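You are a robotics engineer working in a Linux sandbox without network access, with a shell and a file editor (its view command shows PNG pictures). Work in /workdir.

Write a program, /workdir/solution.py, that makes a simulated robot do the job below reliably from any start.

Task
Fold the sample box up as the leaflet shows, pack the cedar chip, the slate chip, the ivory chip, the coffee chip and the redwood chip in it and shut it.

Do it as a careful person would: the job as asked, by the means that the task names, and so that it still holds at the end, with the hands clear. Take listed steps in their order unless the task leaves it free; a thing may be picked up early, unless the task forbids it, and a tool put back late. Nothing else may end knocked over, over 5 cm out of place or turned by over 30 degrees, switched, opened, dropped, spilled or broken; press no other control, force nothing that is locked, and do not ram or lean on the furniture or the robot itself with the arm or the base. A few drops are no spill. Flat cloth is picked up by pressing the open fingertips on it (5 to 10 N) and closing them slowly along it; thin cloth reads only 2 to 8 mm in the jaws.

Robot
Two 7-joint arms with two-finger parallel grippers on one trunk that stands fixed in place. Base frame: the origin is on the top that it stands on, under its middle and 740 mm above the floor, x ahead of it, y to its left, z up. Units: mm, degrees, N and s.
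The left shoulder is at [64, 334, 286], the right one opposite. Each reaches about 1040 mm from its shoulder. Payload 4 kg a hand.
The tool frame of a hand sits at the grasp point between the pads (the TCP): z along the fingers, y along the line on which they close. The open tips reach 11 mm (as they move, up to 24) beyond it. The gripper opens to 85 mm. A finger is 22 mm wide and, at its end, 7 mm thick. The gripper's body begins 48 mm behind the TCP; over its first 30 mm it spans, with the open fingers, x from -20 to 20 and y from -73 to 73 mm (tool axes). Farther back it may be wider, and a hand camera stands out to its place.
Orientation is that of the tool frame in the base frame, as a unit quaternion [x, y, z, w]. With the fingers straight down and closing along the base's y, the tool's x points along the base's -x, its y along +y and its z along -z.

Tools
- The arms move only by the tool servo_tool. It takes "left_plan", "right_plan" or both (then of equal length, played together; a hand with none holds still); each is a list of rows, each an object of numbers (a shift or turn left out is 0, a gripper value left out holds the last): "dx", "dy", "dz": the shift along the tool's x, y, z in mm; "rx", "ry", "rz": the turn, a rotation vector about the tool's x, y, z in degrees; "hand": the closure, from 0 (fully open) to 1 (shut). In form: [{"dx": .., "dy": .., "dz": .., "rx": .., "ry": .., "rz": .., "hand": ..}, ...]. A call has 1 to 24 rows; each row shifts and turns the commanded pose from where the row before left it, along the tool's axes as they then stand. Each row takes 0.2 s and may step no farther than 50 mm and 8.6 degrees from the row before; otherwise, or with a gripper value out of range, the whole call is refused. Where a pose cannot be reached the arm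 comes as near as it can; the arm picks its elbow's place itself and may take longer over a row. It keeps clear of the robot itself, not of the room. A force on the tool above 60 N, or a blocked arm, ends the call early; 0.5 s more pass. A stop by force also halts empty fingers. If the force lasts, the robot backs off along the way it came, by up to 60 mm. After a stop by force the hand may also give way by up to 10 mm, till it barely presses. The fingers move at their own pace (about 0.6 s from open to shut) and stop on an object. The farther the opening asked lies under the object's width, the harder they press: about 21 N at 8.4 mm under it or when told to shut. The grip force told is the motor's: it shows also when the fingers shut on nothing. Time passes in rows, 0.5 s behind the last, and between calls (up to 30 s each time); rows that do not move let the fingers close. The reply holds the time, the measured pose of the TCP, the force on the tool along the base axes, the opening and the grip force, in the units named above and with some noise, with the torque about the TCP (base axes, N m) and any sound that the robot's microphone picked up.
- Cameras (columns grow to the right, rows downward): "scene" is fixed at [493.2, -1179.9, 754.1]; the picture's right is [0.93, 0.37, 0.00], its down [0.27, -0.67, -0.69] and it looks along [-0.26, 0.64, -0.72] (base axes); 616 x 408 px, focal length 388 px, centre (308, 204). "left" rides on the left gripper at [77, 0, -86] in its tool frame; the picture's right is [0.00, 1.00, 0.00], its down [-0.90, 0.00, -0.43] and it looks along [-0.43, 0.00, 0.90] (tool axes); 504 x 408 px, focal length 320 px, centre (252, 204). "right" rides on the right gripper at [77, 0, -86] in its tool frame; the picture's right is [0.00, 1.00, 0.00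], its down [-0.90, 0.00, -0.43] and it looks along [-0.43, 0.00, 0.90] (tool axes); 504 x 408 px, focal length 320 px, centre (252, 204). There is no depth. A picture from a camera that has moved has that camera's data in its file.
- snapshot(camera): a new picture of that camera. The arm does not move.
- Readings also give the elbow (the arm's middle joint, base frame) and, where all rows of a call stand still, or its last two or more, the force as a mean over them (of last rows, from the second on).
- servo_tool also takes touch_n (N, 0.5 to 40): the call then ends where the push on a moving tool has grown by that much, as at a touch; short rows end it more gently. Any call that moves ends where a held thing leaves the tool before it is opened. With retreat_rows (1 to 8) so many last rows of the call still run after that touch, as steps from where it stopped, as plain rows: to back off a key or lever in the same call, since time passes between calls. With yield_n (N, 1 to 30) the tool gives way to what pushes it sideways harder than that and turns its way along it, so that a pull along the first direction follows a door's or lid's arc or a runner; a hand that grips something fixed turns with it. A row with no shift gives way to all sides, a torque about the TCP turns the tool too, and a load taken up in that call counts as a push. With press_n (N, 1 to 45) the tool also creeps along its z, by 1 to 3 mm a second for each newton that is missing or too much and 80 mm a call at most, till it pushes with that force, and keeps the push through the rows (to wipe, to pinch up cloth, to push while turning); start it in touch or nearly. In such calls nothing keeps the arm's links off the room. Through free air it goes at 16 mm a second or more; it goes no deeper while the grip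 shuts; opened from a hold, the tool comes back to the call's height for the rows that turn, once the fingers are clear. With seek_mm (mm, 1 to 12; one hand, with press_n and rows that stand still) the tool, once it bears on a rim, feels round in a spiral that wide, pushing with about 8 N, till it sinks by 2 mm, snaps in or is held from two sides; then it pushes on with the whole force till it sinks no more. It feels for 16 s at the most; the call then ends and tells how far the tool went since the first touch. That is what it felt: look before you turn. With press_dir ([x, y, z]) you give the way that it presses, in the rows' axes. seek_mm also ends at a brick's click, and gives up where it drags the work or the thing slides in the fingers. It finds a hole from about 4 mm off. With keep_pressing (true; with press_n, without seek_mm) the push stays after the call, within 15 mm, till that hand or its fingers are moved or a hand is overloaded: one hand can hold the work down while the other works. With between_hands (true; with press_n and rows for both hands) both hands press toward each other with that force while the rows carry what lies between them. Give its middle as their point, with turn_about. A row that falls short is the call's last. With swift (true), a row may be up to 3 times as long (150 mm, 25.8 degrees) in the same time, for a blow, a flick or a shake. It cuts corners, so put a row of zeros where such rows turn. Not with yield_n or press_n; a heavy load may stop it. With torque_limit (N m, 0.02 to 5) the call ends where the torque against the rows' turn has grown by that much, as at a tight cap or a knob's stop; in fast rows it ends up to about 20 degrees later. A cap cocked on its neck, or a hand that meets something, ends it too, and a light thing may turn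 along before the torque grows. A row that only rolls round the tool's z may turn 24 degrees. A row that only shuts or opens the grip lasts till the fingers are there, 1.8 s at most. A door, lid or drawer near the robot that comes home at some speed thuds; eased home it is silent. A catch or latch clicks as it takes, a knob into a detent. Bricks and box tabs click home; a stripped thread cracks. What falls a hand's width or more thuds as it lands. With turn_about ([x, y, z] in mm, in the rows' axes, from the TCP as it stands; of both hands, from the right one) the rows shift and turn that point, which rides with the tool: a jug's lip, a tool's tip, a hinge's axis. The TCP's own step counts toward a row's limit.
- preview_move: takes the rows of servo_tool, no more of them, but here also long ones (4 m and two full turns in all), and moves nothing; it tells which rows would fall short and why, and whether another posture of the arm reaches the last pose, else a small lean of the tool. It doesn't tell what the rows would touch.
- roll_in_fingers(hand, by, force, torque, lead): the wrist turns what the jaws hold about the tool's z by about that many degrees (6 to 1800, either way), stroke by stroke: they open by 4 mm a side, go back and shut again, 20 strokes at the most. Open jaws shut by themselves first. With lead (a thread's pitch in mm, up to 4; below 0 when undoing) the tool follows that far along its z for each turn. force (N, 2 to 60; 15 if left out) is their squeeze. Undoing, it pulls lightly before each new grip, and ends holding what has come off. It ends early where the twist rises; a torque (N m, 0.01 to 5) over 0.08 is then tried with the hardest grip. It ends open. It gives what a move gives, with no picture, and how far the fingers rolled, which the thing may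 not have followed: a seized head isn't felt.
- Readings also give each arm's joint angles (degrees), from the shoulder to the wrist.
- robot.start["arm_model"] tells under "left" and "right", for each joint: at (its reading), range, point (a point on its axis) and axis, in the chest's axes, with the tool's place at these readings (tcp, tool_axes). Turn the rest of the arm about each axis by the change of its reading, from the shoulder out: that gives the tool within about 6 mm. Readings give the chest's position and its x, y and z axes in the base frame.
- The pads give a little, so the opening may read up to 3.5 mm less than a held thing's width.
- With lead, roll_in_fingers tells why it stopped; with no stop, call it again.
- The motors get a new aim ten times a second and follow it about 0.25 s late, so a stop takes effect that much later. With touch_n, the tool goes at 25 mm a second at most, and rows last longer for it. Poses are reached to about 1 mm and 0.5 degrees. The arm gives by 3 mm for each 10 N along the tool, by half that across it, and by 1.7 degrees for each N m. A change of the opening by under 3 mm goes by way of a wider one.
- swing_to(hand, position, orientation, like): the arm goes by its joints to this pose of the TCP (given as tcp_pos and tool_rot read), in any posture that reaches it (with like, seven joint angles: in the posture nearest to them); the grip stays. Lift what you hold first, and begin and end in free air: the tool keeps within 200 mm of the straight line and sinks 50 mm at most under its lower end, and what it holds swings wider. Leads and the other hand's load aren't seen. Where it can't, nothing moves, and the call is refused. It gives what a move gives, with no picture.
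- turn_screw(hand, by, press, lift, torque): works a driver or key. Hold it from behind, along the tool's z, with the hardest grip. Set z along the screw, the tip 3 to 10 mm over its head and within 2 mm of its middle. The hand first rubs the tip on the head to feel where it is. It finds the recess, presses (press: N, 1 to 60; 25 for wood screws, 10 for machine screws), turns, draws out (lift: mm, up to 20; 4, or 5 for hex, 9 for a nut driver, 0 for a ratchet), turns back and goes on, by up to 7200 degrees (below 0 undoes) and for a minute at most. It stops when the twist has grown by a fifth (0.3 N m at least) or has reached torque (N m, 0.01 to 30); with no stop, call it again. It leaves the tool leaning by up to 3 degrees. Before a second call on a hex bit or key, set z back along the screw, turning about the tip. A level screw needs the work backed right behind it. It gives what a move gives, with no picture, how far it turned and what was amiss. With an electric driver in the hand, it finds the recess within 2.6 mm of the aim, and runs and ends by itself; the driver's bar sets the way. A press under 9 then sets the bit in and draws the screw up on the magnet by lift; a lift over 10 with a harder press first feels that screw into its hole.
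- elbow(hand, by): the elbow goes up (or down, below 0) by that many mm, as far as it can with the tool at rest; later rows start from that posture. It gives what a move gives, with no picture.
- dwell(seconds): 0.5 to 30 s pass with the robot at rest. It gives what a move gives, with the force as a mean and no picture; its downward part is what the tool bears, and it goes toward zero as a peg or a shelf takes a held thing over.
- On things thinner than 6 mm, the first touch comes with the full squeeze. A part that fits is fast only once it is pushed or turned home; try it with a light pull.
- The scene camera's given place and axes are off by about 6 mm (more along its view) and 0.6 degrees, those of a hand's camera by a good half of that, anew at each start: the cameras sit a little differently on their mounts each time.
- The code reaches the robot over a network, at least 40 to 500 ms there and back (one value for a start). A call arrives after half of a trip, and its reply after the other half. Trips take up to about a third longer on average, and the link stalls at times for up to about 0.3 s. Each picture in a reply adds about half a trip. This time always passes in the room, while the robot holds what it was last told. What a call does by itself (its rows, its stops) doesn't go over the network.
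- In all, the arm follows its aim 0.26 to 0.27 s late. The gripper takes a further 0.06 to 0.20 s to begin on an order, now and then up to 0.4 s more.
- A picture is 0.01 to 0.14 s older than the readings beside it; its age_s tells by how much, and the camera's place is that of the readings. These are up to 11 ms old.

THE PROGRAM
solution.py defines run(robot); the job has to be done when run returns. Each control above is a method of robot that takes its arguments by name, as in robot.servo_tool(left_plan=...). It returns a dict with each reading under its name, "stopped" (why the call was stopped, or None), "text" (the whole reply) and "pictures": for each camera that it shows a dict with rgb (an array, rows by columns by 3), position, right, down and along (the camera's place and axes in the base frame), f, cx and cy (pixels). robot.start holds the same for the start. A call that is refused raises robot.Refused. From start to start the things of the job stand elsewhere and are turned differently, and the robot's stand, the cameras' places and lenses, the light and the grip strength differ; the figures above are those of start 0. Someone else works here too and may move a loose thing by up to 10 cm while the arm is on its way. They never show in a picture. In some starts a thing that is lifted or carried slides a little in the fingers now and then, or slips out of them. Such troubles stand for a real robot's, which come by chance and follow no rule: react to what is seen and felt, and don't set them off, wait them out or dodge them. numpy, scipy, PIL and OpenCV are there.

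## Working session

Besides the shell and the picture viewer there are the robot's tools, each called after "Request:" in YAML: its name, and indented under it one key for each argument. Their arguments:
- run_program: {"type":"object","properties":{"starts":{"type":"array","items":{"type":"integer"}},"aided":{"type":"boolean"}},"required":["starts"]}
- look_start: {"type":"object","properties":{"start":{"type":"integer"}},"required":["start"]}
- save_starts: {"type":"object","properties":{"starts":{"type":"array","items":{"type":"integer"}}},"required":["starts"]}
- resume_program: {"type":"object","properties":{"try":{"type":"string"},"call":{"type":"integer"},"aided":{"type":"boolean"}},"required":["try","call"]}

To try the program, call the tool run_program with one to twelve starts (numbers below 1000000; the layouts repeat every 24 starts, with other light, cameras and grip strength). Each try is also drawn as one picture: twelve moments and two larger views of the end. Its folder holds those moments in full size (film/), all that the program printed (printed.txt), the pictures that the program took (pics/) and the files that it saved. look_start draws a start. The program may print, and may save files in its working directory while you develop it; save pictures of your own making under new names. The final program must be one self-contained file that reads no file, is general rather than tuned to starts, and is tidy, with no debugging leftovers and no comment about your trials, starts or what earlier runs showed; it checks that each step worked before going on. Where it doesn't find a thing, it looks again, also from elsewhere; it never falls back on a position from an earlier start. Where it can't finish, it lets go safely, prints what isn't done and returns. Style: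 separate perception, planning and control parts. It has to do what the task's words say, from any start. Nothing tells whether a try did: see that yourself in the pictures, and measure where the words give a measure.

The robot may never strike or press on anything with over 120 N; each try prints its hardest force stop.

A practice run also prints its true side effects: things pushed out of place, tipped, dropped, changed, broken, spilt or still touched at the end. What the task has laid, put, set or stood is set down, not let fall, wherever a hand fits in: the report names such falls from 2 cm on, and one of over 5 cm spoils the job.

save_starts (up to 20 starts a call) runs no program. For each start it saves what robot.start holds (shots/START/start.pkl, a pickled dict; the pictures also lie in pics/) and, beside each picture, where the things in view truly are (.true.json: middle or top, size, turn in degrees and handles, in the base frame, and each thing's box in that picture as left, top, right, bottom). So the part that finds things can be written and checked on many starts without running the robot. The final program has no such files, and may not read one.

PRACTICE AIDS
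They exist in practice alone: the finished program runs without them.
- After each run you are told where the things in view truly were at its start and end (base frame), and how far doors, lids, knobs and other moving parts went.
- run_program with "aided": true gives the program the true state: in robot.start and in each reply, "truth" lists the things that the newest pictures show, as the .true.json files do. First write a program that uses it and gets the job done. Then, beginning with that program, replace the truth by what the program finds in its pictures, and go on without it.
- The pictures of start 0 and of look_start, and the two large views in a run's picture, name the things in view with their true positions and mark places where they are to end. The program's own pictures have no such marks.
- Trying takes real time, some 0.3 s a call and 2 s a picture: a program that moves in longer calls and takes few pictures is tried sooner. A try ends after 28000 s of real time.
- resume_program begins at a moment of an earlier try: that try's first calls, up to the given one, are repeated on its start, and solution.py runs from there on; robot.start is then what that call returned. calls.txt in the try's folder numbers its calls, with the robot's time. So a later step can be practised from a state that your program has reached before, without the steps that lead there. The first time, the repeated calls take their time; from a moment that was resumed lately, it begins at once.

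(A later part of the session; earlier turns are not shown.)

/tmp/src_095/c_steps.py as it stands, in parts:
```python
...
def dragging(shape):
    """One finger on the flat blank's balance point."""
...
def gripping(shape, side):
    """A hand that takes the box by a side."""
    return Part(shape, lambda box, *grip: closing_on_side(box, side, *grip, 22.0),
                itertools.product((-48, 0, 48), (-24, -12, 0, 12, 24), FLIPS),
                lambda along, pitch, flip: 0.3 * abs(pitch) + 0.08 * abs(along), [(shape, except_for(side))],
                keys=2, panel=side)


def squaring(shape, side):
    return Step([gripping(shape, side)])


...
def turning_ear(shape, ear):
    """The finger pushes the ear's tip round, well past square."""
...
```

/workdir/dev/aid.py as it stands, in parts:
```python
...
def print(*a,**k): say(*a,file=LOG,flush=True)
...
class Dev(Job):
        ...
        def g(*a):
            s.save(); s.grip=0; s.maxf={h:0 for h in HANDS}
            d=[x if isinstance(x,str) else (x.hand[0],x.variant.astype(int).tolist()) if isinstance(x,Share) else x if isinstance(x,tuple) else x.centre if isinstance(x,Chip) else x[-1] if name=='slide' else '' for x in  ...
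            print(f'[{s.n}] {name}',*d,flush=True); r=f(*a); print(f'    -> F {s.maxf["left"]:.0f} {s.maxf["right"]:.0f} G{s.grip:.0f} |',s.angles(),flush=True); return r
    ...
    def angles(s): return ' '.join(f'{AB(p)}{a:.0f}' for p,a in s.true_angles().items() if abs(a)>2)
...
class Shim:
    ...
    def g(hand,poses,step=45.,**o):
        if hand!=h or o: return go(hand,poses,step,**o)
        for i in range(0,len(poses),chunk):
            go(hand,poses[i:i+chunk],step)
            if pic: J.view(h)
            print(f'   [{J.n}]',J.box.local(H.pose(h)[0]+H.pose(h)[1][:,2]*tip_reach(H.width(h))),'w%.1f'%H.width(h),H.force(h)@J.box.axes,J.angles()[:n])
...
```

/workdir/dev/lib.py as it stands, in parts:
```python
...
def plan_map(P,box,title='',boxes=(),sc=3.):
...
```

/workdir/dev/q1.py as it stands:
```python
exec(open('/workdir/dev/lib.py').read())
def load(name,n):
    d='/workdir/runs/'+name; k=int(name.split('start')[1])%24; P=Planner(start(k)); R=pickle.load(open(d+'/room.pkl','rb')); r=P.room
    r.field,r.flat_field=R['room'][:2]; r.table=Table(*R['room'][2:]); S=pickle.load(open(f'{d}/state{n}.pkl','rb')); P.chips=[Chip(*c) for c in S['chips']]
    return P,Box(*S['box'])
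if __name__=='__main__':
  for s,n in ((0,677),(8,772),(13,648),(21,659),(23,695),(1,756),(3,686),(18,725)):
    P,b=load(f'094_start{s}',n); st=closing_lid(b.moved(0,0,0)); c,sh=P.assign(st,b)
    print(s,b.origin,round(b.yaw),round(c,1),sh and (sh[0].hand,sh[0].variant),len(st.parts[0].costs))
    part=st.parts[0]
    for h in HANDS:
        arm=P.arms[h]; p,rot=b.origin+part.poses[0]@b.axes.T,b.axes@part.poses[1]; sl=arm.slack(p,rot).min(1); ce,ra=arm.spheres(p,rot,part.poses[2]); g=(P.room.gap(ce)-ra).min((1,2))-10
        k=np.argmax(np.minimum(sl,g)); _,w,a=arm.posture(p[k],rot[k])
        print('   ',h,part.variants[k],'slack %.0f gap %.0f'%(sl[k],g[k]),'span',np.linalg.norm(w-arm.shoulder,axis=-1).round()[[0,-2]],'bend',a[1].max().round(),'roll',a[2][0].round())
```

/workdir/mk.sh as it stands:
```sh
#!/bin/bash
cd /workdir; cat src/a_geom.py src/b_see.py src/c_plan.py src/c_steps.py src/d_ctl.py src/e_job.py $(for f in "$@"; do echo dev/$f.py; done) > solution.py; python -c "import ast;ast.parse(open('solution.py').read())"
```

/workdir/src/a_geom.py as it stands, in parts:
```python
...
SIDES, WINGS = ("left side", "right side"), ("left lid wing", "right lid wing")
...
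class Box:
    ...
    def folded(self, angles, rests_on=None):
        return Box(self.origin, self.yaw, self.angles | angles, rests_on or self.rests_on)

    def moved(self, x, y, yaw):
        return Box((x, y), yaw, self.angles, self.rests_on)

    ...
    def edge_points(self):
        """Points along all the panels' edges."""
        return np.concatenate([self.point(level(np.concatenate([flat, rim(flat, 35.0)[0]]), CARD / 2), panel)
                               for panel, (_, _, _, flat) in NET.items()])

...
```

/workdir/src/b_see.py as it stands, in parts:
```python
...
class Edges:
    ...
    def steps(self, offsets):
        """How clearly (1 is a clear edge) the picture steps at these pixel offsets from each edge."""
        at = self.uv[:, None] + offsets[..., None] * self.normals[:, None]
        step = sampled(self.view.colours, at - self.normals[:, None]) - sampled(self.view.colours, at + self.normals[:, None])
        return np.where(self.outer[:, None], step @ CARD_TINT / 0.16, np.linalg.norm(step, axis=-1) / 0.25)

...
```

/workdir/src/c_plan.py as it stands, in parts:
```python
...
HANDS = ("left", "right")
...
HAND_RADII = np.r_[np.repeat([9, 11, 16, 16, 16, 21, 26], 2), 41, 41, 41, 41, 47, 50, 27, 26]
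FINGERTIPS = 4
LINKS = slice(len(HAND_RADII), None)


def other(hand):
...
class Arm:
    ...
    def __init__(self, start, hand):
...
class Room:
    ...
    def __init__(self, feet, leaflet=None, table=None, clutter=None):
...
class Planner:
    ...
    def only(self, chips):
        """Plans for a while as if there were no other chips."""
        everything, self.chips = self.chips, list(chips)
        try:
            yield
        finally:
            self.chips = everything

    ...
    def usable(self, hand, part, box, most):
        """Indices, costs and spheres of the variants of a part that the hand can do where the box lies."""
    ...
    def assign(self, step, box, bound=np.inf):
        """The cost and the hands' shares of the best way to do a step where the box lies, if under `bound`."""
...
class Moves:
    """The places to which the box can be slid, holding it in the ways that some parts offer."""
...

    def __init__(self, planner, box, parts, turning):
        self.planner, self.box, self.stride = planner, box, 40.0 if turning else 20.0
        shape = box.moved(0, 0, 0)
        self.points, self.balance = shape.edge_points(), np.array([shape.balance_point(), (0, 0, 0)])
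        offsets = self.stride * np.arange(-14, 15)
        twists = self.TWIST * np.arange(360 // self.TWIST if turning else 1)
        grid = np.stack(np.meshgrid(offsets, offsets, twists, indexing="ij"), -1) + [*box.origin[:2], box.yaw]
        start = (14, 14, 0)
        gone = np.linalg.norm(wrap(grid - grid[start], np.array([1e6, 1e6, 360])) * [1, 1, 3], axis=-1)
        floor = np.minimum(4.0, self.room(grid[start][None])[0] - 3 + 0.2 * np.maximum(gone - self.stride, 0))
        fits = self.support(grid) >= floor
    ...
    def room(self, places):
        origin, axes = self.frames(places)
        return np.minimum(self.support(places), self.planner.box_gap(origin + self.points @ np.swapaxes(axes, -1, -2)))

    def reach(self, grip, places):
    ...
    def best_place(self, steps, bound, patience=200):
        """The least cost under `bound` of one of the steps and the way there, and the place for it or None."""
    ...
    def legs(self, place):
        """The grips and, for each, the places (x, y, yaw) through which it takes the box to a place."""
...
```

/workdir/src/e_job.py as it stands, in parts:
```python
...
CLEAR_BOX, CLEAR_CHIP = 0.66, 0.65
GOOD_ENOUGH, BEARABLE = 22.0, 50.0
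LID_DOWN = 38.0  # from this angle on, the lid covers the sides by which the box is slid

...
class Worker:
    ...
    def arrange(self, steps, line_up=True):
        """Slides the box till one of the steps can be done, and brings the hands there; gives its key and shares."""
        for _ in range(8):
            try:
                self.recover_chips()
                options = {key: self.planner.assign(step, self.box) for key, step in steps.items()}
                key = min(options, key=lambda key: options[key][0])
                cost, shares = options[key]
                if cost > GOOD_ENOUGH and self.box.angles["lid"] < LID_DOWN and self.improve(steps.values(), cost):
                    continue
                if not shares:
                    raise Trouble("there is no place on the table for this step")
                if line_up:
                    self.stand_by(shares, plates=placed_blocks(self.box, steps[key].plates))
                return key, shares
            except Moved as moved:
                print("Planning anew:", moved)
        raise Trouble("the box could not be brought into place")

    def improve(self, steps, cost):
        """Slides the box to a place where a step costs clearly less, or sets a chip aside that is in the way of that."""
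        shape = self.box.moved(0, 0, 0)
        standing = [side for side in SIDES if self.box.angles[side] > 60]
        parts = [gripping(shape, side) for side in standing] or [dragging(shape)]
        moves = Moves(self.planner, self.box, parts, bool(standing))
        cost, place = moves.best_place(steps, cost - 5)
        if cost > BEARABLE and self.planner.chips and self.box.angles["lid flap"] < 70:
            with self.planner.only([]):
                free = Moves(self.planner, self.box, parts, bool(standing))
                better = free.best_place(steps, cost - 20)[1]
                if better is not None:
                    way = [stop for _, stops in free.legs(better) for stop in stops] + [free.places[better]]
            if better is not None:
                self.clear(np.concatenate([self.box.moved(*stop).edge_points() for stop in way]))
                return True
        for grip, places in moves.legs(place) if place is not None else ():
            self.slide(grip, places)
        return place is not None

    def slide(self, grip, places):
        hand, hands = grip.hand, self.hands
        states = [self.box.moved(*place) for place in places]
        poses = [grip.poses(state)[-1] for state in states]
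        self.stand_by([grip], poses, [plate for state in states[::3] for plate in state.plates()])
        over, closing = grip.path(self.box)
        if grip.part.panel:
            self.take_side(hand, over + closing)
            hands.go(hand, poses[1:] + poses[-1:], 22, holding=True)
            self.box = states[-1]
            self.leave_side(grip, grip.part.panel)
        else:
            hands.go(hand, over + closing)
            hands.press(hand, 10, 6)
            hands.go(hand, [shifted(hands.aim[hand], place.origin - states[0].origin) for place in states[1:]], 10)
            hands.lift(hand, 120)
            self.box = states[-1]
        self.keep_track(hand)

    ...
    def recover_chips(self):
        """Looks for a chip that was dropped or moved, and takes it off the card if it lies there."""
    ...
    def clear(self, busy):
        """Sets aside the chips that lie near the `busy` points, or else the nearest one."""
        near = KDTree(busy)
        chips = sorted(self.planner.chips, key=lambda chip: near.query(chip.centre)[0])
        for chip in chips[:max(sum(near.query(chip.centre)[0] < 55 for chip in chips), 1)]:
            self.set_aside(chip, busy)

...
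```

```bash
cd /workdir && grep -v "SEE err" runs/095_start41/log.txt | cut -c1-200 | head -40; cat > dev/q5.py <<'EOF'
exec(open('/workdir/dev/q1.py').read().split("if __name__")[0])
P,b=load('095_start41',148); b=b.folded({'right front ear':84}); print(b.origin,b.yaw,{k:round(v) for k,v in b.angles.items() if v})
shape=b.moved(0,0,0); st=turning_ear(shape,'left front ear'); print(P.assign(st,b))
parts=[gripping(shape,s) for s in SIDES]; m=Moves(P,b,parts,True); print(len(m.places),np.isfinite(m.costs).sum(),m.room(m.places[[m.start]]))
print([ (g.hand[0],g.part.panel[0],g.variant.astype(int).tolist(),round(m.reach(g,m.places[[m.start]])[0])) for g in m.grips if m.reach(g,m.places[[m.start]])[0]>-5])
print(m.best_place([st],np.inf))
for h in HANDS:
    for i in (0,1): print(h,i,len(P.usable(h,st.parts[i],b,150)[0]))
cv2.imwrite('/tmp/a.png',plan_map(P,b,'41',sc=2.))
EOF
python dev/q5.py
```

```text
calibrated True [1.0, 0.89, 0.92, 0.95, 0.89, 0.93, 0.99, 0.0, 0.99, 0.0, 0.0, 0.9]
  [40-60] seek None 16 missing 0 [1, 1, 1, 1, 1]
survey 12 [0.5 0.6] -0.2 0.0 [624.5 830.2  54.5 375. ] [1, 1, 1, 1, 1]
[60] slide ('l', [270, 15]) [131.5 545.6  32.8]
  [70] box shifted [13.   1.3] 0
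    -> F 11 2 G27 | 
[80] raise_side right side ('l', [0, -10, -1]) ('r', [0, 0, 80, 42, 1])
  [96] box shifted [-9.4 -1.3] -0
    -> F 18 25 G27 | rs88 rfe-15 rbe-15
[115] raise_side left side ('l', [40, 15, 1]) ('r', [20, 40, 80, 58, -1])
  [130] box shifted [15.4  9.5] 0
  [139] box shifted [-6.5 -5.9] -0
    -> F 20 25 G27 | rs87 rfe-15 rbe-15 ls92 lfe-29 lbe-32
[148] turn_ear right front ear ('l', [45, 10, 135]) ('r', [-70, -40, 100, 42, 1])
    -> F 2 19 G27 | rs80 rfe84 rbe-15 ls92 lfe-29 lbe-32
Trying the left front ear again: there is no place on the table for this step
Trying the left front ear again: there is no place on the table for this step
Trying the left front ear again: there is no place on the table for this step
Trying the left front ear again: there is no place on the table for this step
Trying the left front ear again: there is no place on the table for this step
Trying the left front ear again: there is no place on the table for this step
Trying the left front ear again: there is no place on the table for this step
[186] FAIL bove exception, another exception occurred:

Traceback (most recent call last):
  File "solution.py", line 2628, in guarded
    try: f(); say('DONE')
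         ~^^
  File "solution.py", line 2581, in do
    for f in s.stages().values(): f()
                                  ~^^
  File "solution.py", line 2291, in fold_front
    self.crease(("left front ear", "right front ear"), turning_ear, self.turn_ear, 72)
    ~~~~~~~~~~~^^^^^^^^^^^^^^^^^^^^^^^^^^^^^^^^^^^^^^^^^^^^^^^^^^^^^^^^^^^^^^^^^^^^^^^
  File "solution.py", line 2324, in crease
    raise Trouble(f"the {panel} is not folded: {trouble}")
<run_path>.Trouble: the left front ear is not folded: there is no place on the table for this step

[146.5 554.9   0. ] 32.81230218185644 {'right side': 85, 'right front ear': 84, 'right back ear': -17, 'left side': 95, 'left front ear': -29, 'left back ear': -32}
(inf, None)
294 2 [2.4]
[('l', 'l', [0, -24, 1], 16), ('l', 'l', [48, -24, 1], 23), ('l', 'l', [48, -12, 1], 7), ('l', 'r', [-48, -24, 1], 24), ('l', 'r', [-48, -24, -1], 24), ('l', 'r', [-48, -12, 1], 12), ('l', 'r', [-48, -12, -1], 12), ('l', 'r', [-48, 0, 1], 2), ('l', 'r', [-48, 0, -1], 2), ('l', 'r', [-48, 12, 1], 2), ('l', 'r', [-48, 12, -1], 2), ('l', 'r', [-48, 24, 1], 11), ('l', 'r', [-48, 24, -1], 11), ('l', 'r', [0, -24, 1], 25), ('l', 'r', [0, -24, -1], 25), ('l', 'r', [0, -12, 1], 15), ('l', 'r', [0, -12, -1], 15), ('l', 'r', [0, 0, 1], 4), ('l', 'r', [0, 0, -1], 4), ('l', 'r', [0, 12, 1], 1), ('l', 'r', [0, 12, -1], 1), ('l', 'r', [0, 24, 1], 9), ('l', 'r', [0, 24, -1], 9), ('l', 'r', [48, -24, 1], 23), ('l', 'r', [48, -24, -1], 23), ('l', 'r', [48, -12, 1], 20), ('l', 'r', [48, -12, -1], 20), ('l', 'r', [48, 0, 1], 7), ('l', 'r', [48, 0, -1], 7), ('l', 'r', [48, 12, 1], 1), ('l', 'r', [48, 12, -1], 1), ('l', 'r', [48, 24, 1], 7), ('l', 'r', [48, 24, -1], 7)]
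(inf, None)
left 0 0
left 1 149
right 0 0
right 1 24
```

View /tmp/a.png

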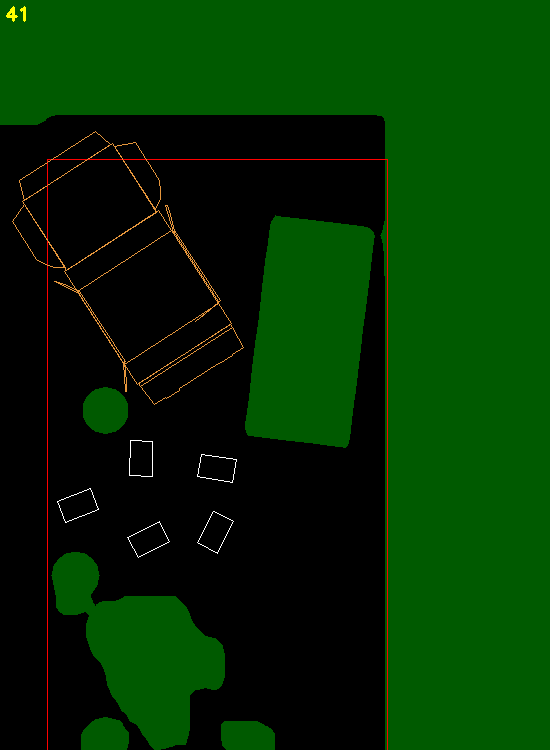

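```bash
cd /workdir && python - <<'EOF'
s=open('src/c_plan.py').read()
s=s.replace('''    def __init__(self, planner, box, parts, turning):
        self.planner, self.box, self.stride = planner, box, 40.0 if turning else 20.0
''','''    def __init__(self, planner, box, parts, turning, stride):
        self.planner, self.box, self.stride = planner, box, stride
''')
open('src/c_plan.py','w').write(s)
EOF
cat > dev/q5.py <<'EOF'
exec(open('/workdir/dev/q1.py').read().split("if __name__")[0])
P,b=load('095_start41',148); b=b.folded({'right front ear':84})
shape=b.moved(0,0,0); st=turning_ear(shape,'left front ear')
parts=[gripping(shape,s) for s in SIDES]
for stride in (30,20,14,10):
    t=time.time(); m=Moves(P,b,parts,True,stride); c,p=m.best_place([st],np.inf)
    print(stride,len(m.places),np.isfinite(m.costs).sum(),c,p is not None and (m.places[p],m.costs[p],len(m.legs(p))),round(time.time()-t))
EOF
python dev/q5.py; cat dev/fake.py
```

```text
30 507 3 inf False 1
20 1171 1144 56.897373761653895 (array([126.5, 494.9,  72.8]), np.float64(29.6973737616539), 1) 3
14 2432 2383 53.08838443231582 (array([132.5, 512.9,  72.8]), np.float64(25.888384432315824), 1) 4
10 3923 3909 52.15092607927322 (array([126.5, 514.9,  72.8]), np.float64(24.950926079273223), 1) 5
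import os; os.environ['OPENBLAS_NUM_THREADS']='1'
exec(open('/workdir/dev/lib.py').read())
for _f in ('d_ctl','e_job'): exec(compile(open(f'/workdir/src/{_f}.py').read(),_f,'exec'))
ROOMS=pickle.load(open('/workdir/dev/rooms.pkl','rb'))
fit_chip=lambda v,c:(c,1.)
class FR:
    def __init__(s,k): s.start=start(k)
class FH(Hands):
    w=None
    def settle(s,h): pass
    def body(s,h): return s.arms[h].spheres(*s.aim[h])
    def move(s,paths,step=45,holding=False,**o):
        for h,p in paths.items(): s.aim[h]=p[-1]
    def pose(s,h): return s.aim[h] if hasattr(s,'aim') else super().pose(h)
    def width(s,h): return (6.5 if s.aim[h][2]==0 else s.span if s.aim[h][2]==SQUEEZE else s.aim[h][2]) if hasattr(s,'aim') else 85.
    def holds(s,h): return s.aim[h][2]==SQUEEZE
    def dwell(s,t): pass
    def force(s,h): return np.zeros(3)
    def resync(s,h): pass
class Fake(Job):
    def __init__(s,k):
        r=FR(k); super().__init__(r); s.hands=FH(r,s.planner); s.k=k; s.t=time.time(); s.log=[]; s.legs=0; s.hist=[]; s.aside=0; s.costs=[]
    def view(s,c,p=None): return True
    def locate(s,views,creases=()): return True
    def do(s):
        for f in s.stages().values(): f()
    def lift_edge(s,*a): pass
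    def rock_shut(s,*a): s.hands.clicks=2
    def pick(s,h,p,span): s.hands.span=span; super().pick(h,p,span)
    def set_aside(s,c,b):
        old=list(s.planner.chips); super().set_aside(c,b); s.log.append('   aside '+str([c.centre[:2] for c in s.planner.chips if c not in old])); s.aside+=sum(c not in old for c in s.planner.chips)
    def survey(s):
        R=ROOMS[s.k]; s.box=Box(*R['box']); g=lattice((-140,-140,0),(140,140,140),10).reshape(-1,3)
        s.planner.room=Room(s.planner.feet,Leaflet(*R['leaf']),Table(*R['table']),g[np.linalg.norm(g/[120,120,130],axis=1)<1]+[*R['shirt'],0]); s.planner.chips=[Chip(*c) for c in R['chips']]
        while len(s.planner.chips)<5: s.planner.chips.append(Chip((50,-190,10),0))
    def slide(s,grip,places):
        s.legs+=1; s.hist.append(s.box); s.log.append(f'   {grip.hand[0]}{(grip.part.panel or "drag")[0]}>{places[-1].round().astype(int)}'); super().slide(grip,places)
    def arrange(s,steps,**k):
        key,shares=super().arrange(steps,**k); c=s.planner.assign(steps[key],s.box)[0]
        s.costs.append((round(c),''.join(w[0] for w in key.split()) if isinstance(key,str) else 'chip')); s.log.append(f'{key if isinstance(key,str) else "chip"} {c:.0f} {[(x.hand[0],x.variant.astype(int).tolist()) for x in shares]} t={time.time()-s.t:.0f}'); return key,shares
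def one(k):
    import io,contextlib,traceback
    J=Fake(k); out=io.StringIO(); res='ok'
    with contextlib.redirect_stdout(out):
        import signal; signal.signal(signal.SIGALRM,lambda *a:1/0); signal.alarm(200)
        try: J.do()
        except Trouble as e: res='FAIL '+str(e)
        except Exception: res=" | ".join(traceback.format_exc().splitlines()[-3:])
    cv2.imwrite(f'/tmp/fake{k}.png',plan_map(J.planner,J.box,k,J.hist))
    open(f'/tmp/fake{k}.txt','w').write('\n'.join(J.log)+'\n'+out.getvalue())
    print(k,res,'legs',J.legs,'aside',J.aside,'worst',sorted(J.costs)[-3:],'t %.0f'%(time.time()-J.t),'notes',len(out.getvalue().splitlines()),flush=True)
if __name__=='__main__':
    from multiprocessing import Pool
    ks=[int(a) for a in sys.argv[1:]] or range(24)
    Pool(2).map(one,ks,1)
```

```bash
cd /workdir && python - <<'EOF'
s=open('src/e_job.py').read()
a=s.index('    def improve(self, steps, cost):'); b=s.index('    def slide(self, grip, places):')
s=s[:a]+'''    def improve(self, steps, cost):
        """Slides the box to a place where a step costs clearly less, or sets a chip aside that is in the way of that."""
        cost, legs = best_slide(self.planner, self.box, steps, cost - 5)
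        if cost > BEARABLE and self.planner.chips and self.box.angles["lid flap"] < 70:
            with self.planner.only([]):
                _, free = best_slide(self.planner, self.box, steps, cost - 20)
            if free is not None:
                way = [self.box] + [self.box.moved(*place) for _, places in free for place in places]
                self.clear(np.concatenate([state.edge_points() for state in way]))
                return True
        for grip, places in legs or ():
            self.slide(grip, places)
        return legs is not None

'''+s[b:]
s=s.replace('''        for _ in range(8):
            try:
                self.recover_chips()''','''        for tries_left in reversed(range(9)):
            try:
                self.recover_chips()''')
s=s.replace('''                if cost > GOOD_ENOUGH and self.box.angles["lid"] < LID_DOWN and self.improve(steps.values(), cost):
''','''                fussy = cost > GOOD_ENOUGH and tries_left > 1
                if (fussy or not shares) and self.box.angles["lid"] < LID_DOWN and self.improve(steps.values(), cost):
''')
s=s.replace('GOOD_ENOUGH, BEARABLE = 22.0, 50.0\n','')
open('src/e_job.py','w').write(s)
s=open('src/c_plan.py').read()
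s=s.replace('''LINKS = slice(len(HAND_RADII), None)
''','''LINKS = slice(len(HAND_RADII), None)
GOOD_ENOUGH, BEARABLE = 22.0, 50.0  # costs of a step; they grow with leaning hands and tight clearances
''')
open('src/c_plan.py','w').write(s)
s=open('src/c_steps.py').read()
s=s.replace('''def squaring(shape, side):''','''def best_slide(planner, box, steps, bound):
    """The least cost under `bound` of sliding the box and doing one of the steps, and the slide's legs or None."""
    shape, legs = box.moved(0, 0, 0), None
    grips = [gripping(shape, side) for side in SIDES if box.angles[side] > 60]
    for stride in (40.0, 20.0, 10.0) if grips else (20.0, 10.0):
        moves = Moves(planner, box, grips or [dragging(shape)], bool(grips), stride)
        bound, place = moves.best_place(steps, bound)
        if place is not None:
            legs = moves.legs(place)
        if bound <= BEARABLE:
            break
    return bound, legs


def squaring(shape, side):''')
open('src/c_steps.py','w').write(s)
EOF
./mk.sh aid; for s in 26 28 29 30 31 34 43 46; do echo "== $s"; grep -E "Trying|Planning|Looking|STOP|TEXT.*(short|reach)|unsure|While|chip " runs/095_start$s/log.txt | grep -v pack_one | cut -c1-170; done
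```

```text
== 26
Trying the right side again: the finger slipped off the edge
  [280] STOP stopped in row 3 (left hand): the held thing left the tool; the commanded pose is now the measured one [[76.1, 61.4, 6.0, 55.6, 3.4, 56.4, -53.9], [-44.2, 38
  [483] STOP stopped in row 10 (right hand): the held thing left the tool; the commanded pose is now the measured one [[26.6, 31.6, -5.6, 76.2, 3.0, 72.1, -2.5], [16.1, 2
Trying a chip again: the move of the right hand ended early: stopped in row 10 (right hand): the held thing left the tool; the commanded pose is now the measured one
Trying a chip again: the fingers did not get the chip
== 28
Looking from elsewhere: the left hand cannot get out of the way
Looking from elsewhere: the left hand cannot get out of the way
  [319] STOP stopped in row 3 (left hand): the held thing left the tool; the commanded pose is now the measured one [[-82.2, 44.4, -9.7, 101.7, -8.4, 49.6, 144.3], [74.8,
Trying a chip again: the fingers did not get the chip
Trying a chip again: the chip is not to be seen where it was
== 29
Looking from elsewhere: the right hand cannot get out of the way
Trying a chip again: the chip is not to be seen where it was
== 30
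Trying a chip again: the chip is not to be seen where it was
  [609] STOP stopped in row 4 (left hand): the held thing left the tool; the commanded pose is now the measured one [[94.4, 32.8, 5.4, 112.2, 50.7, 31.9, 20.1], [-24.9, 2
== 31
  [264] STOP stopped in row 3 (left hand): the held thing left the tool; the commanded pose is now the measured one [[77.9, 62.8, 11.7, 55.5, 7.0, 49.2, -56.4], [-37.9, 4
Trying a chip again: the chip is not to be seen where it was
  [656] STOP stopped in row 3 (right hand): the held thing left the tool; the commanded pose is now the measured one [[72.1, 55.5, -2.0, 67.9, -39.4, 31.1, -73.9], [-61.7
== 34
Trying the right side again: the finger slipped off the edge
  [303] STOP stopped in row 3 (left hand): the held thing left the tool; the commanded pose is now the measured one [[72.8, 62.4, 2.6, 51.2, -3.1, 65.6, -61.5], [-36.8, 3
== 43
Looking from elsewhere: the right hand cannot get out of the way
  [641] STOP stopped in row 3 (left hand): the held thing left the tool; the commanded pose is now the measured one [[73.7, 50.6, 4.5, 74.1, -24.9, 28.3, -93.4], [-45.5, 
== 46
  [251] STOP stopped in row 3 (right hand): the held thing left the tool; the commanded pose is now the measured one [[25.0, 76.8, 2.5, 37.4, -51.3, 55.0, -89.6], [11.9, 
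  [594] STOP stopped in row 3 (left hand): the held thing left the tool; the commanded pose is now the measured one [[67.2, 44.5, 2.3, 82.7, 14.9, 32.8, 53.0], [-32.5, 40
```

Request:
run_program:
  starts: [38,41,102,140,127,33,35,36,39,40]
  aided: true

```text
start 38: the program ran to its end; ended at 2055 s after 828 calls; force stops 0; side effects: none; picture: runs/099_start38/film.png
truly, at the start (base frame, mm): sample box middle [506.0, -317.0, 2.0], turned -127.0 degrees; cedar chip middle [345.0, -90.0, 10.0], turned -43.0 degrees; sample box inside top [507.0, -318.0, 3.0], turned -127.0 degrees; slate chip middle [134.0, -146.0, 10.0], turned 45.0 degrees; ivory chip middle [385.0, 70.0, 10.0], turned 132.0 degrees; coffee chip middle [491.0, -56.0, 10.0], turned 165.0 degrees; redwood chip middle [259.0, -35.0, 10.0], turned 159.0 degrees; leaflet middle [280.0, -500.0, 133.0], turned 149.0 degrees; sample box left front ear middle [496.0, -141.0, 2.0], turned to 0.0 degrees (shut 90.0, open 0.0); sample box right side middle [425.0, -426.0, 2.0], turned to -0.0 degrees (shut 90.0, open 0.0); sample box right back ear middle [513.0, -492.0, 2.0], turned to 0.0 degrees (shut 90.0, open 0.0); sample box back wall middle [594.0, -383.0, 2.0], turned to -0.0 degrees (shut 90.0, open 0.0); sample box right front ear middle [334.0, -359.0, 2.0], turned to 0.0 degrees (shut 90.0, open 0.0); sample box front wall middle [417.0, -251.0, 2.0], turned to 0.0 degrees (shut 90.0, open 0.0); sample box inner wall middle [373.0, -219.0, 2.0], turned to 0.0 degrees (shut 90.0, open 0.0); sample box right lid wing middle [607.0, -549.0, 2.0], turned to 0.0 degrees (shut 90.0, open 0.0)
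truly, at the end (base frame, mm): sample box inside top [374.0, -218.0, 3.0], turned -56.0 degrees; sample box lid middle [377.0, -216.0, 48.0], turned to 90.6 degrees (shut 90.0, open 0.0); sample box wall top middle [304.0, -265.0, 50.0], turned to 80.6 degrees (shut 90.0, open 0.0); leaflet middle [280.0, -500.0, 133.0], turned 149.0 degrees; sample box lid flap middle [310.0, -261.0, 27.0], turned to 93.3 degrees (shut 90.0, open 0.0); sample box inner wall middle [307.0, -263.0, 27.0], turned to 98.4 degrees (shut 90.0, open 0.0); sample box front wall middle [301.0, -267.0, 26.0], turned to 89.5 degrees (shut 90.0, open 0.0); sample box back wall middle [445.0, -171.0, 26.0], turned to 90.5 degrees (shut 90.0, open 0.0); sample box left side middle [311.0, -126.0, 26.0], turned to 89.7 degrees (shut 90.0, open 0.0); sample box right lid wing middle [434.0, -307.0, 29.0], turned to 87.7 degrees (shut 90.0, open 0.0); sample box right side middle [435.0, -312.0, 26.0], turned to 89.3 degrees (shut 90.0, open 0.0)
truly, parts that move: sample box left front ear turns from 90 (shut) to 0 (open) degrees: 0 at the start, -53 to 144.7 on the way, 89.6 at the end; sample box right side turns from 90 (shut) to 0 (open) degrees: -0 at the start, -0 to 154.3 on the way, 89.3 at the end; sample box right back ear turns from 90 (shut) to 0 (open) degrees: 0 at the start, -57.6 to 145.6 on the way, 90 at the end; sample box back wall turns from 90 (shut) to 0 (open) degrees: -0 at the start, -2.6 to 90.6 on the way, 90.5 at the end; sample box right front ear turns from 90 (shut) to 0 (open) degrees: 0 at the start, -57.6 to 143.6 on the way, 89.6 at the end; sample box front wall turns from 90 (shut) to 0 (open) degrees: 0 at the start, 0 to 89.9 on the way, 89.5 at the end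; sample box inner wall turns from 90 (shut) to 0 (open) degrees: 0 at the start, 0 to 107.7 on the way, 98.4 at the end; sample box right lid wing turns from 90 (shut) to 0 (open) degrees: 0 at the start, 0 to 106.5 on the way, 87.7 at the end
DONE
calls 826 cpu 150 fw90 wt81 iw98 bw90 lid91 lf93 rs89 rfe90 rbe90 rlw88 ls90 lfe90 lbe92 llw88

start 41: the program ran to its end; ended at 1789 s after 707 calls; force stops 0; side effects: none; picture: runs/099_start41/film.png
truly, at the start (base frame, mm): sample box middle [171.0, 545.0, 2.0], turned 33.0 degrees; cedar chip middle [132.0, 233.0, 10.0], turned 179.0 degrees; sample box inside top [170.0, 547.0, 3.0], turned 33.0 degrees; slate chip middle [5.0, 139.0, 10.0], turned 111.0 degrees; ivory chip middle [285.0, 213.0, 10.0], turned -100.0 degrees; redwood chip middle [281.0, 84.0, 10.0], turned 153.0 degrees; leaflet middle [490.0, 461.0, 133.0], turned -96.0 degrees; sample box right front ear middle [346.0, 524.0, 2.0], turned to -0.0 degrees (shut 90.0, open 0.0); sample box inner wall middle [261.0, 407.0, 2.0], turned to 0.0 degrees (shut 90.0, open 0.0); sample box wall top middle [246.0, 429.0, 2.0], turned to 0.0 degrees (shut 90.0, open 0.0); sample box front wall middle [231.0, 452.0, 2.0], turned to -0.0 degrees (shut 90.0, open 0.0); sample box right side middle [285.0, 619.0, 2.0], turned to 0.0 degrees (shut 90.0, open 0.0); green t-shirt middle [158.0, -154.0, 41.0], its own corners (two of the hem, then the upper outer ends) [[22.0, -110.0, 2.0], [158.0, -136.0, 1.0], [72.0, -231.0, 3.0], [88.0, -75.0, 1.0]], the middle of its top edge [298.0, -163.0, 9.0], 13% lying open; sample box left front ear middle [118.0, 377.0, 2.0], turned to 0.0 degrees (shut 90.0, open 0.0); sample box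 right back ear middle [225.0, 711.0, 2.0], turned to 0.0 degrees (shut 90.0, open 0.0)
truly, at the end (base frame, mm): sample box inside top [205.0, 151.0, 3.0], turned -129.0 degrees; sample box lid middle [208.0, 150.0, 48.0], turned to 90.7 degrees (shut 90.0, open 0.0); sample box wall top middle [139.0, 204.0, 50.0], turned to 80.8 degrees (shut 90.0, open 0.0); sample box lid flap middle [145.0, 200.0, 26.0], turned to 91.7 degrees (shut 90.0, open 0.0); sample box inner wall middle [142.0, 202.0, 27.0], turned to 98.3 degrees (shut 90.0, open 0.0); sample box front wall middle [136.0, 207.0, 26.0], turned to 89.5 degrees (shut 90.0, open 0.0); sample box back wall middle [272.0, 99.0, 26.0], turned to 90.5 degrees (shut 90.0, open 0.0); sample box right lid wing middle [138.0, 67.0, 29.0], turned to 87.8 degrees (shut 90.0, open 0.0); sample box left lid wing middle [273.0, 236.0, 29.0], turned to 87.8 degrees (shut 90.0, open 0.0); sample box right side middle [135.0, 65.0, 26.0], turned to 89.6 degrees (shut 90.0, open 0.0); sample box left side middle [274.0, 240.0, 26.0], turned to 89.6 degrees (shut 90.0, open 0.0); leaflet middle [490.0, 461.0, 133.0], turned -96.0 degrees; green t-shirt middle [158.0, -154.0, 41.0], its own corners (two of the hem, then the upper outer ends) [[22.0, -110.0, 2.0], [158.0, -136.0, 1.0], [72.0, -231.0, 3.0], [88.0, -75.0, 1.0]], the middle of its top edge [298.0, -163.0, 9.0], 13% lying open; brass center boss middle [318.0, 1050.0, 10.0], turned 90.0 degrees
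truly, parts that move: sample box right front ear turns from 90 (shut) to 0 (open) degrees: -0 at the start, -29.1 to 142 on the way, 89.6 at the end; sample box inner wall turns from 90 (shut) to 0 (open) degrees: 0 at the start, 0 to 104.5 on the way, 98.3 at the end; sample box wall top turns from 90 (shut) to 0 (open) degrees: 0 at the start, 0 to 97.8 on the way, 80.8 at the end; sample box front wall turns from 90 (shut) to 0 (open) degrees: -0 at the start, -0 to 90 on the way, 89.5 at the end; sample box right side turns from 90 (shut) to 0 (open) degrees: 0 at the start, 0 to 147 on the way, 89.6 at the end; sample box left front ear turns from 90 (shut) to 0 (open) degrees: 0 at the start, -53.4 to 154.4 on the way, 89.6 at the end; sample box right back ear turns from 90 (shut) to 0 (open) degrees: 0 at the start, -29 to 149.7 on the way, 90 at the end; sample box back wall turns from 90 (shut) to 0 (open) degrees: 0 at the start, -2.3 to 90.5 on the way, 90.5 at the end
DONE
calls 707 cpu 197 fw90 wt81 iw98 bw90 lid91 lf92 rs90 rfe90 rbe90 rlw88 ls90 lfe90 lbe90 llw88

start 102: the program ran to its end; ended at 1539 s after 655 calls; force stops 0; side effects: none; picture: runs/099_start102/film.png
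truly, at the start (base frame, mm): sample box middle [204.0, -469.0, 2.0], turned 179.0 degrees; cedar chip middle [364.0, -170.0, 10.0], turned 81.0 degrees; slate chip middle [360.0, -3.0, 10.0], turned -80.0 degrees; ivory chip middle [244.0, -188.0, 10.0], turned 138.0 degrees; coffee chip middle [167.0, -73.0, 10.0], turned 65.0 degrees; redwood chip middle [103.0, -168.0, 10.0], turned 35.0 degrees; sample box left back ear middle [338.0, -581.0, 2.0], turned to 0.0 degrees (shut 90.0, open 0.0); sample box left lid wing middle [327.0, -690.0, 2.0], turned to 0.0 degrees (shut 90.0, open 0.0); sample box left side middle [340.0, -470.0, 2.0], turned to 0.0 degrees (shut 90.0, open 0.0); sample box back wall middle [203.0, -580.0, 2.0], turned to -0.0 degrees (shut 90.0, open 0.0); sample box lid middle [202.0, -685.0, 2.0], turned to 0.0 degrees (shut 90.0, open 0.0); sample box left front ear middle [341.0, -358.0, 2.0], turned to -0.0 degrees (shut 90.0, open 0.0); sample box lid flap middle [200.0, -786.0, 2.0], turned to 0.0 degrees (shut 90.0, open 0.0)
truly, at the end (base frame, mm): sample box middle [303.0, -199.0, 2.0], turned -40.0 degrees; sample box inside top [304.0, -198.0, 3.0], turned -40.0 degrees; sample box lid middle [306.0, -196.0, 48.0], turned to 90.2 degrees (shut 90.0, open 0.0); sample box wall top middle [250.0, -264.0, 50.0], turned to 80.2 degrees (shut 90.0, open 0.0); sample box lid flap middle [255.0, -257.0, 28.0], turned to 95.9 degrees (shut 90.0, open 0.0); sample box inner wall middle [252.0, -261.0, 27.0], turned to 98.8 degrees (shut 90.0, open 0.0); sample box front wall middle [248.0, -266.0, 26.0], turned to 89.5 degrees (shut 90.0, open 0.0); sample box left lid wing middle [221.0, -129.0, 30.0], turned to 87.7 degrees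 (shut 90.0, open 0.0); sample box back wall middle [358.0, -133.0, 26.0], turned to 90.5 degrees (shut 90.0, open 0.0); sample box right lid wing middle [387.0, -267.0, 30.0], turned to 87.8 degrees (shut 90.0, open 0.0); sample box left side middle [217.0, -128.0, 26.0], turned to 89.2 degrees (shut 90.0, open 0.0); sample box right side middle [389.0, -270.0, 26.0], turned to 89.8 degrees (shut 90.0, open 0.0); green t-shirt middle [242.0, 154.0, 41.0], its own corners (two of the hem, then the upper outer ends) [[378.0, 110.0, 2.0], [242.0, 136.0, 1.0], [328.0, 231.0, 3.0], [312.0, 75.0, 1.0]], the middle of its top edge [102.0, 163.0, 9.0], 13% lying open
truly, parts that move: sample box left back ear turns from 90 (shut) to 0 (open) degrees: 0 at the start, -40.8 to 145.1 on the way, 90 at the end; sample box left lid wing turns from 90 (shut) to 0 (open) degrees: 0 at the start, 0 to 104.9 on the way, 87.7 at the end; sample box left side turns from 90 (shut) to 0 (open) degrees: 0 at the start, 0 to 149.7 on the way, 89.2 at the end; sample box back wall turns from 90 (shut) to 0 (open) degrees: -0 at the start, -2.4 to 90.5 on the way, 90.5 at the end; sample box lid turns from 90 (shut) to 0 (open) degrees: 0 at the start, -2.5 to 90.2 on the way, 90.2 at the end; sample box left front ear turns from 90 (shut) to 0 (open) degrees: -0 at the start, -40.8 to 142.3 on the way, 89.6 at the end; sample box lid flap turns from 90 (shut) to 0 (open) degrees: 0 at the start, 0 to 160.7 on the way, 95.9 at the end; sample box wall top turns from 90 (shut) to 0 (open) degrees: -0 at the start, -0 to 98.2 on the way, 80.2 at the end
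DONE
calls 655 cpu 111 fw90 wt80 iw99 bw90 lid90 lf96 rs90 rfe90 rbe90 rlw88 ls89 lfe90 lbe90 llw88

start 140: the program ran to its end; ended at 1614 s after 741 calls; force stops 1, the hardest at 60 N; side effects: none; picture: runs/099_start140/film.png
truly, at the start (base frame, mm): sample box middle [261.0, -619.0, 2.0], turned 175.0 degrees; cedar chip middle [168.0, -301.0, 10.0], turned 171.0 degrees; sample box inside top [261.0, -621.0, 3.0], turned 175.0 degrees; slate chip middle [299.0, -144.0, 10.0], turned 147.0 degrees; coffee chip middle [168.0, -168.0, 10.0], turned -68.0 degrees; redwood chip middle [-4.0, -236.0, 10.0], turned 10.0 degrees; sample box left side middle [396.0, -631.0, 2.0], turned to 0.0 degrees (shut 90.0, open 0.0); sample box left front ear middle [406.0, -519.0, 2.0], turned to -0.0 degrees (shut 90.0, open 0.0); sample box left back ear middle [387.0, -741.0, 2.0], turned to 0.0 degrees (shut 90.0, open 0.0); sample box front wall middle [271.0, -509.0, 2.0], turned to -0.0 degrees (shut 90.0, open 0.0); sample box wall top middle [273.0, -482.0, 2.0], turned to -0.0 degrees (shut 90.0, open 0.0); sample box inner wall middle [275.0, -455.0, 2.0], turned to 0.0 degrees (shut 90.0, open 0.0); sample box back wall middle [252.0, -730.0, 2.0], turned to 0.0 degrees (shut 90.0, open 0.0); sample box left lid wing middle [368.0, -849.0, 2.0], turned to 0.0 degrees (shut 90.0, open 0.0); green t-shirt middle [242.0, 54.0, 41.0], its own corners (two of the hem, then the upper outer ends) [[378.0, 10.0, 2.0], [242.0, 35.0, 1.0], [328.0, 131.0, 3.0], [312.0, -25.0, 1.0]], the middle of its top edge [102.0, 63.0, 9.0], 13% lying open; sample box lid middle [243.0, -835.0, 2.0], turned to 0.0 degrees (shut 90.0, open 0.0)
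truly, at the end (base frame, mm): sample box inside top [327.0, -297.0, 3.0], turned -82.0 degrees; sample box lid middle [330.0, -296.0, 48.0], turned to 90.9 degrees (shut 90.0, open 0.0); sample box wall top middle [243.0, -308.0, 50.0], turned to 80.5 degrees (shut 90.0, open 0.0); sample box lid flap middle [252.0, -307.0, 26.0], turned to 95.1 degrees (shut 90.0, open 0.0); sample box inner wall middle [246.0, -308.0, 27.0], turned to 98.5 degrees (shut 90.0, open 0.0); sample box front wall middle [239.0, -309.0, 26.0], turned to 89.5 degrees (shut 90.0, open 0.0); sample box left lid wing middle [312.0, -190.0, 29.0], turned to 87.8 degrees (shut 90.0, open 0.0); sample box back wall middle [411.0, -285.0, 26.0], turned to 90.5 degrees (shut 90.0, open 0.0); sample box left side middle [310.0, -186.0, 26.0], turned to 89.6 degrees (shut 90.0, open 0.0); sample box right lid wing middle [342.0, -403.0, 29.0], turned to 87.8 degrees (shut 90.0, open 0.0); sample box right side middle [341.0, -407.0, 26.0], turned to 89.9 degrees (shut 90.0, open 0.0); leaflet middle [-89.0, -606.0, 133.0], turned 91.0 degrees; west letter tile middle [167.0, -1150.0, 10.0], turned -100.0 degrees; north letter tile middle [257.0, -1150.0, 10.0], turned 102.0 degrees; brass center boss middle [82.0, -1150.0, 10.0], turned -90.0 degrees; green t-shirt middle [242.0, 54.0, 41.0], its own corners (two of the hem, then the upper outer ends) [[378.0, 10.0, 2.0], [242.0, 35.0, 1.0], [328.0, 131.0, 3.0], [312.0, -25.0, 1.0]], the middle of its top edge [102.0, 63.0, 9.0], 13% lying open
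truly, parts that move: sample box left side turns from 90 (shut) to 0 (open) degrees: 0 at the start, 0 to 153 on the way, 89.6 at the end; sample box left front ear turns from 90 (shut) to 0 (open) degrees: -0 at the start, -53 to 141.6 on the way, 89.6 at the end; sample box left back ear turns from 90 (shut) to 0 (open) degrees: 0 at the start, -53 to 145.2 on the way, 90 at the end; sample box front wall turns from 90 (shut) to 0 (open) degrees: -0 at the start, -0 to 90 on the way, 89.5 at the end; sample box wall top turns from 90 (shut) to 0 (open) degrees: -0 at the start, -0 to 97.8 on the way, 80.5 at the end; sample box inner wall turns from 90 (shut) to 0 (open) degrees: 0 at the start, 0 to 109.5 on the way, 98.5 at the end; sample box back wall turns from 90 (shut) to 0 (open) degrees: 0 at the start, -2.5 to 90.5 on the way, 90.5 at the end; sample box left lid wing turns from 90 (shut) to 0 (open) degrees: 0 at the start, 0 to 103.8 on the way, 87.8 at the end
DONE
calls 741 cpu 148 fw90 wt80 iw98 bw90 lid91 lf95 rs90 rfe90 rbe90 rlw88 ls90 lfe90 lbe90 llw88

start 127: the program ran to its end; ended at 1880 s after 741 calls; force stops 0; side effects: none; picture: runs/099_start127/film.png
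truly, at the start (base frame, mm): sample box middle [201.0, -491.0, 2.0], turned 180.0 degrees; cedar chip middle [202.0, -180.0, 10.0], turned -119.0 degrees; sample box inside top [201.0, -492.0, 3.0], turned 180.0 degrees; slate chip middle [118.0, -212.0, 10.0], turned 4.0 degrees; ivory chip middle [308.0, -50.0, 10.0], turned -99.0 degrees; coffee chip middle [327.0, -200.0, 10.0], turned -105.0 degrees; green t-shirt middle [192.0, 104.0, 41.0], its own corners (two of the hem, then the upper outer ends) [[328.0, 60.0, 2.0], [192.0, 86.0, 1.0], [278.0, 181.0, 3.0], [262.0, 25.0, 1.0]], the middle of its top edge [52.0, 113.0, 9.0], 13% lying open; sample box left back ear middle [336.0, -602.0, 2.0], turned to 0.0 degrees (shut 90.0, open 0.0); sample box left side middle [337.0, -492.0, 2.0], turned to 0.0 degrees (shut 90.0, open 0.0); sample box left lid wing middle [325.0, -711.0, 2.0], turned to 0.0 degrees (shut 90.0, open 0.0); sample box left front ear middle [338.0, -379.0, 2.0], turned to -0.0 degrees (shut 90.0, open 0.0); sample box back wall middle [200.0, -602.0, 2.0], turned to -0.0 degrees (shut 90.0, open 0.0); sample box inner wall middle [203.0, -326.0, 2.0], turned to -0.0 degrees (shut 90.0, open 0.0); sample box lid middle [199.0, -707.0, 2.0], turned to 0.0 degrees (shut 90.0, open 0.0); sample box front wall middle [202.0, -380.0, 2.0], turned to -0.0 degrees (shut 90.0, open 0.0); sample box wall top middle [202.0, -353.0, 2.0], turned to -0.0 degrees (shut 90.0, open 0.0)
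truly, at the end (base frame, mm): sample box middle [233.0, -578.0, 2.0], turned -22.0 degrees; cedar chip middle [246.0, -546.0, 32.0], turned 159.0 degrees; sample box inside top [234.0, -576.0, 3.0], turned -22.0 degrees; slate chip middle [278.0, -601.0, 32.0], turned 159.0 degrees; ivory chip middle [280.0, -601.0, 13.0], turned 158.0 degrees; coffee chip middle [247.0, -544.0, 13.0], turned 158.0 degrees; redwood chip middle [109.0, -125.0, 10.0], turned 120.0 degrees; sample box back wall middle [273.0, -476.0, 10.0], turned to 21.2 degrees (shut 90.0, open 0.0); sample box left back ear middle [186.0, -467.0, 25.0], turned to 85.1 degrees (shut 90.0, open 0.0); sample box right back ear middle [343.0, -529.0, 25.0], turned to 84.4 degrees (shut 90.0, open 0.0); sample box wall top middle [202.0, -655.0, 50.0], turned to 80.6 degrees (shut 90.0, open 0.0); sample box left side middle [129.0, -537.0, 26.0], turned to 90.2 degrees (shut 90.0, open 0.0); sample box right side middle [337.0, -619.0, 26.0], turned to 90.0 degrees (shut 90.0, open 0.0); sample box inner wall middle [204.0, -652.0, 27.0], turned to 98.4 degrees (shut 90.0, open 0.0); sample box lid middle [310.0, -384.0, 46.0], turned to -2.1 degrees (shut 90.0, open 0.0); sample box left lid wing middle [201.0, -343.0, 62.0], turned to 60.5 degrees (shut 90.0, open 0.0)
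truly, parts that move: sample box left back ear turns from 90 (shut) to 0 (open) degrees: 0 at the start, -52.2 to 145.3 on the way, 85.1 at the end; sample box left side turns from 90 (shut) to 0 (open) degrees: 0 at the start, 0 to 152.7 on the way, 90.2 at the end; sample box left lid wing turns from 90 (shut) to 0 (open) degrees: 0 at the start, 0 to 104.7 on the way, 60.5 at the end; sample box left front ear turns from 90 (shut) to 0 (open) degrees: -0 at the start, -52.2 to 145.9 on the way, 89.6 at the end; sample box back wall turns from 90 (shut) to 0 (open) degrees: -0 at the start, -2.4 to 65.3 on the way, 21.2 at the end; sample box inner wall turns from 90 (shut) to 0 (open) degrees: -0 at the start, -0 to 104.3 on the way, 98.4 at the end; sample box lid turns from 90 (shut) to 0 (open) degrees: 0 at the start, -2.1 to 1.3 on the way, -2.1 at the end; sample box front wall turns from 90 (shut) to 0 (open) degrees: -0 at the start, -0 to 89.8 on the way, 89.5 at the end
FAIL <run_path>.Trouble: only 4 chips are in the box
calls 741 cpu 140 fw90 wt81 iw98 bw21 lid-2 lf95 rs90 rfe90 rbe84 rlw61 ls90 lfe90 lbe85 llw60

start 33: the program ran to its end; ended at 1779 s after 782 calls; force stops 0; side effects: none; picture: runs/099_start33/film.png
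truly, at the start (base frame, mm): sample box middle [271.0, -547.0, 2.0], turned 163.0 degrees; cedar chip middle [398.0, -181.0, 10.0], turned -129.0 degrees; sample box inside top [271.0, -548.0, 3.0], turned 163.0 degrees; slate chip middle [97.0, -204.0, 10.0], turned -25.0 degrees; ivory chip middle [371.0, -291.0, 10.0], turned 32.0 degrees; coffee chip middle [284.0, -180.0, 10.0], turned -166.0 degrees; redwood chip middle [192.0, -137.0, 10.0], turned -117.0 degrees; green t-shirt middle [242.0, 54.0, 41.0], its own corners (two of the hem, then the upper outer ends) [[378.0, 10.0, 2.0], [242.0, 35.0, 1.0], [328.0, 131.0, 3.0], [312.0, -25.0, 1.0]], the middle of its top edge [102.0, 63.0, 9.0], 13% lying open; sample box left side middle [401.0, -586.0, 2.0], turned to 0.0 degrees (shut 90.0, open 0.0); sample box left back ear middle [369.0, -691.0, 2.0], turned to 0.0 degrees (shut 90.0, open 0.0); sample box left front ear middle [433.0, -478.0, 2.0], turned to -0.0 degrees (shut 90.0, open 0.0); sample box back wall middle [239.0, -653.0, 2.0], turned to -0.0 degrees (shut 90.0, open 0.0); sample box left lid wing middle [328.0, -793.0, 2.0], turned to 0.0 degrees (shut 90.0, open 0.0); sample box front wall middle [303.0, -441.0, 2.0], turned to -0.0 degrees (shut 90.0, open 0.0); sample box lid middle [208.0, -754.0, 2.0], turned to 0.0 degrees (shut 90.0, open 0.0); sample box wall top middle [311.0, -415.0, 2.0], turned to -0.0 degrees (shut 90.0, open 0.0)
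truly, at the end (base frame, mm): sample box inside top [338.0, -240.0, 3.0], turned -55.0 degrees; sample box lid middle [341.0, -239.0, 48.0], turned to 90.6 degrees (shut 90.0, open 0.0); sample box wall top middle [268.0, -289.0, 50.0], turned to 82.7 degrees (shut 90.0, open 0.0); sample box lid flap middle [275.0, -284.0, 27.0], turned to 94.7 degrees (shut 90.0, open 0.0); sample box inner wall middle [271.0, -287.0, 27.0], turned to 96.4 degrees (shut 90.0, open 0.0); sample box front wall middle [265.0, -291.0, 26.0], turned to 89.4 degrees (shut 90.0, open 0.0); sample box back wall middle [408.0, -192.0, 26.0], turned to 90.5 degrees (shut 90.0, open 0.0); sample box left side middle [274.0, -149.0, 26.0], turned to 89.6 degrees (shut 90.0, open 0.0); sample box right lid wing middle [399.0, -329.0, 29.0], turned to 87.8 degrees (shut 90.0, open 0.0); sample box right side middle [400.0, -333.0, 26.0], turned to 89.8 degrees (shut 90.0, open 0.0); green t-shirt middle [242.0, 54.0, 41.0], its own corners (two of the hem, then the upper outer ends) [[378.0, 10.0, 2.0], [242.0, 35.0, 1.0], [328.0, 131.0, 3.0], [312.0, -25.0, 1.0]], the middle of its top edge [102.0, 63.0, 9.0], 13% lying open
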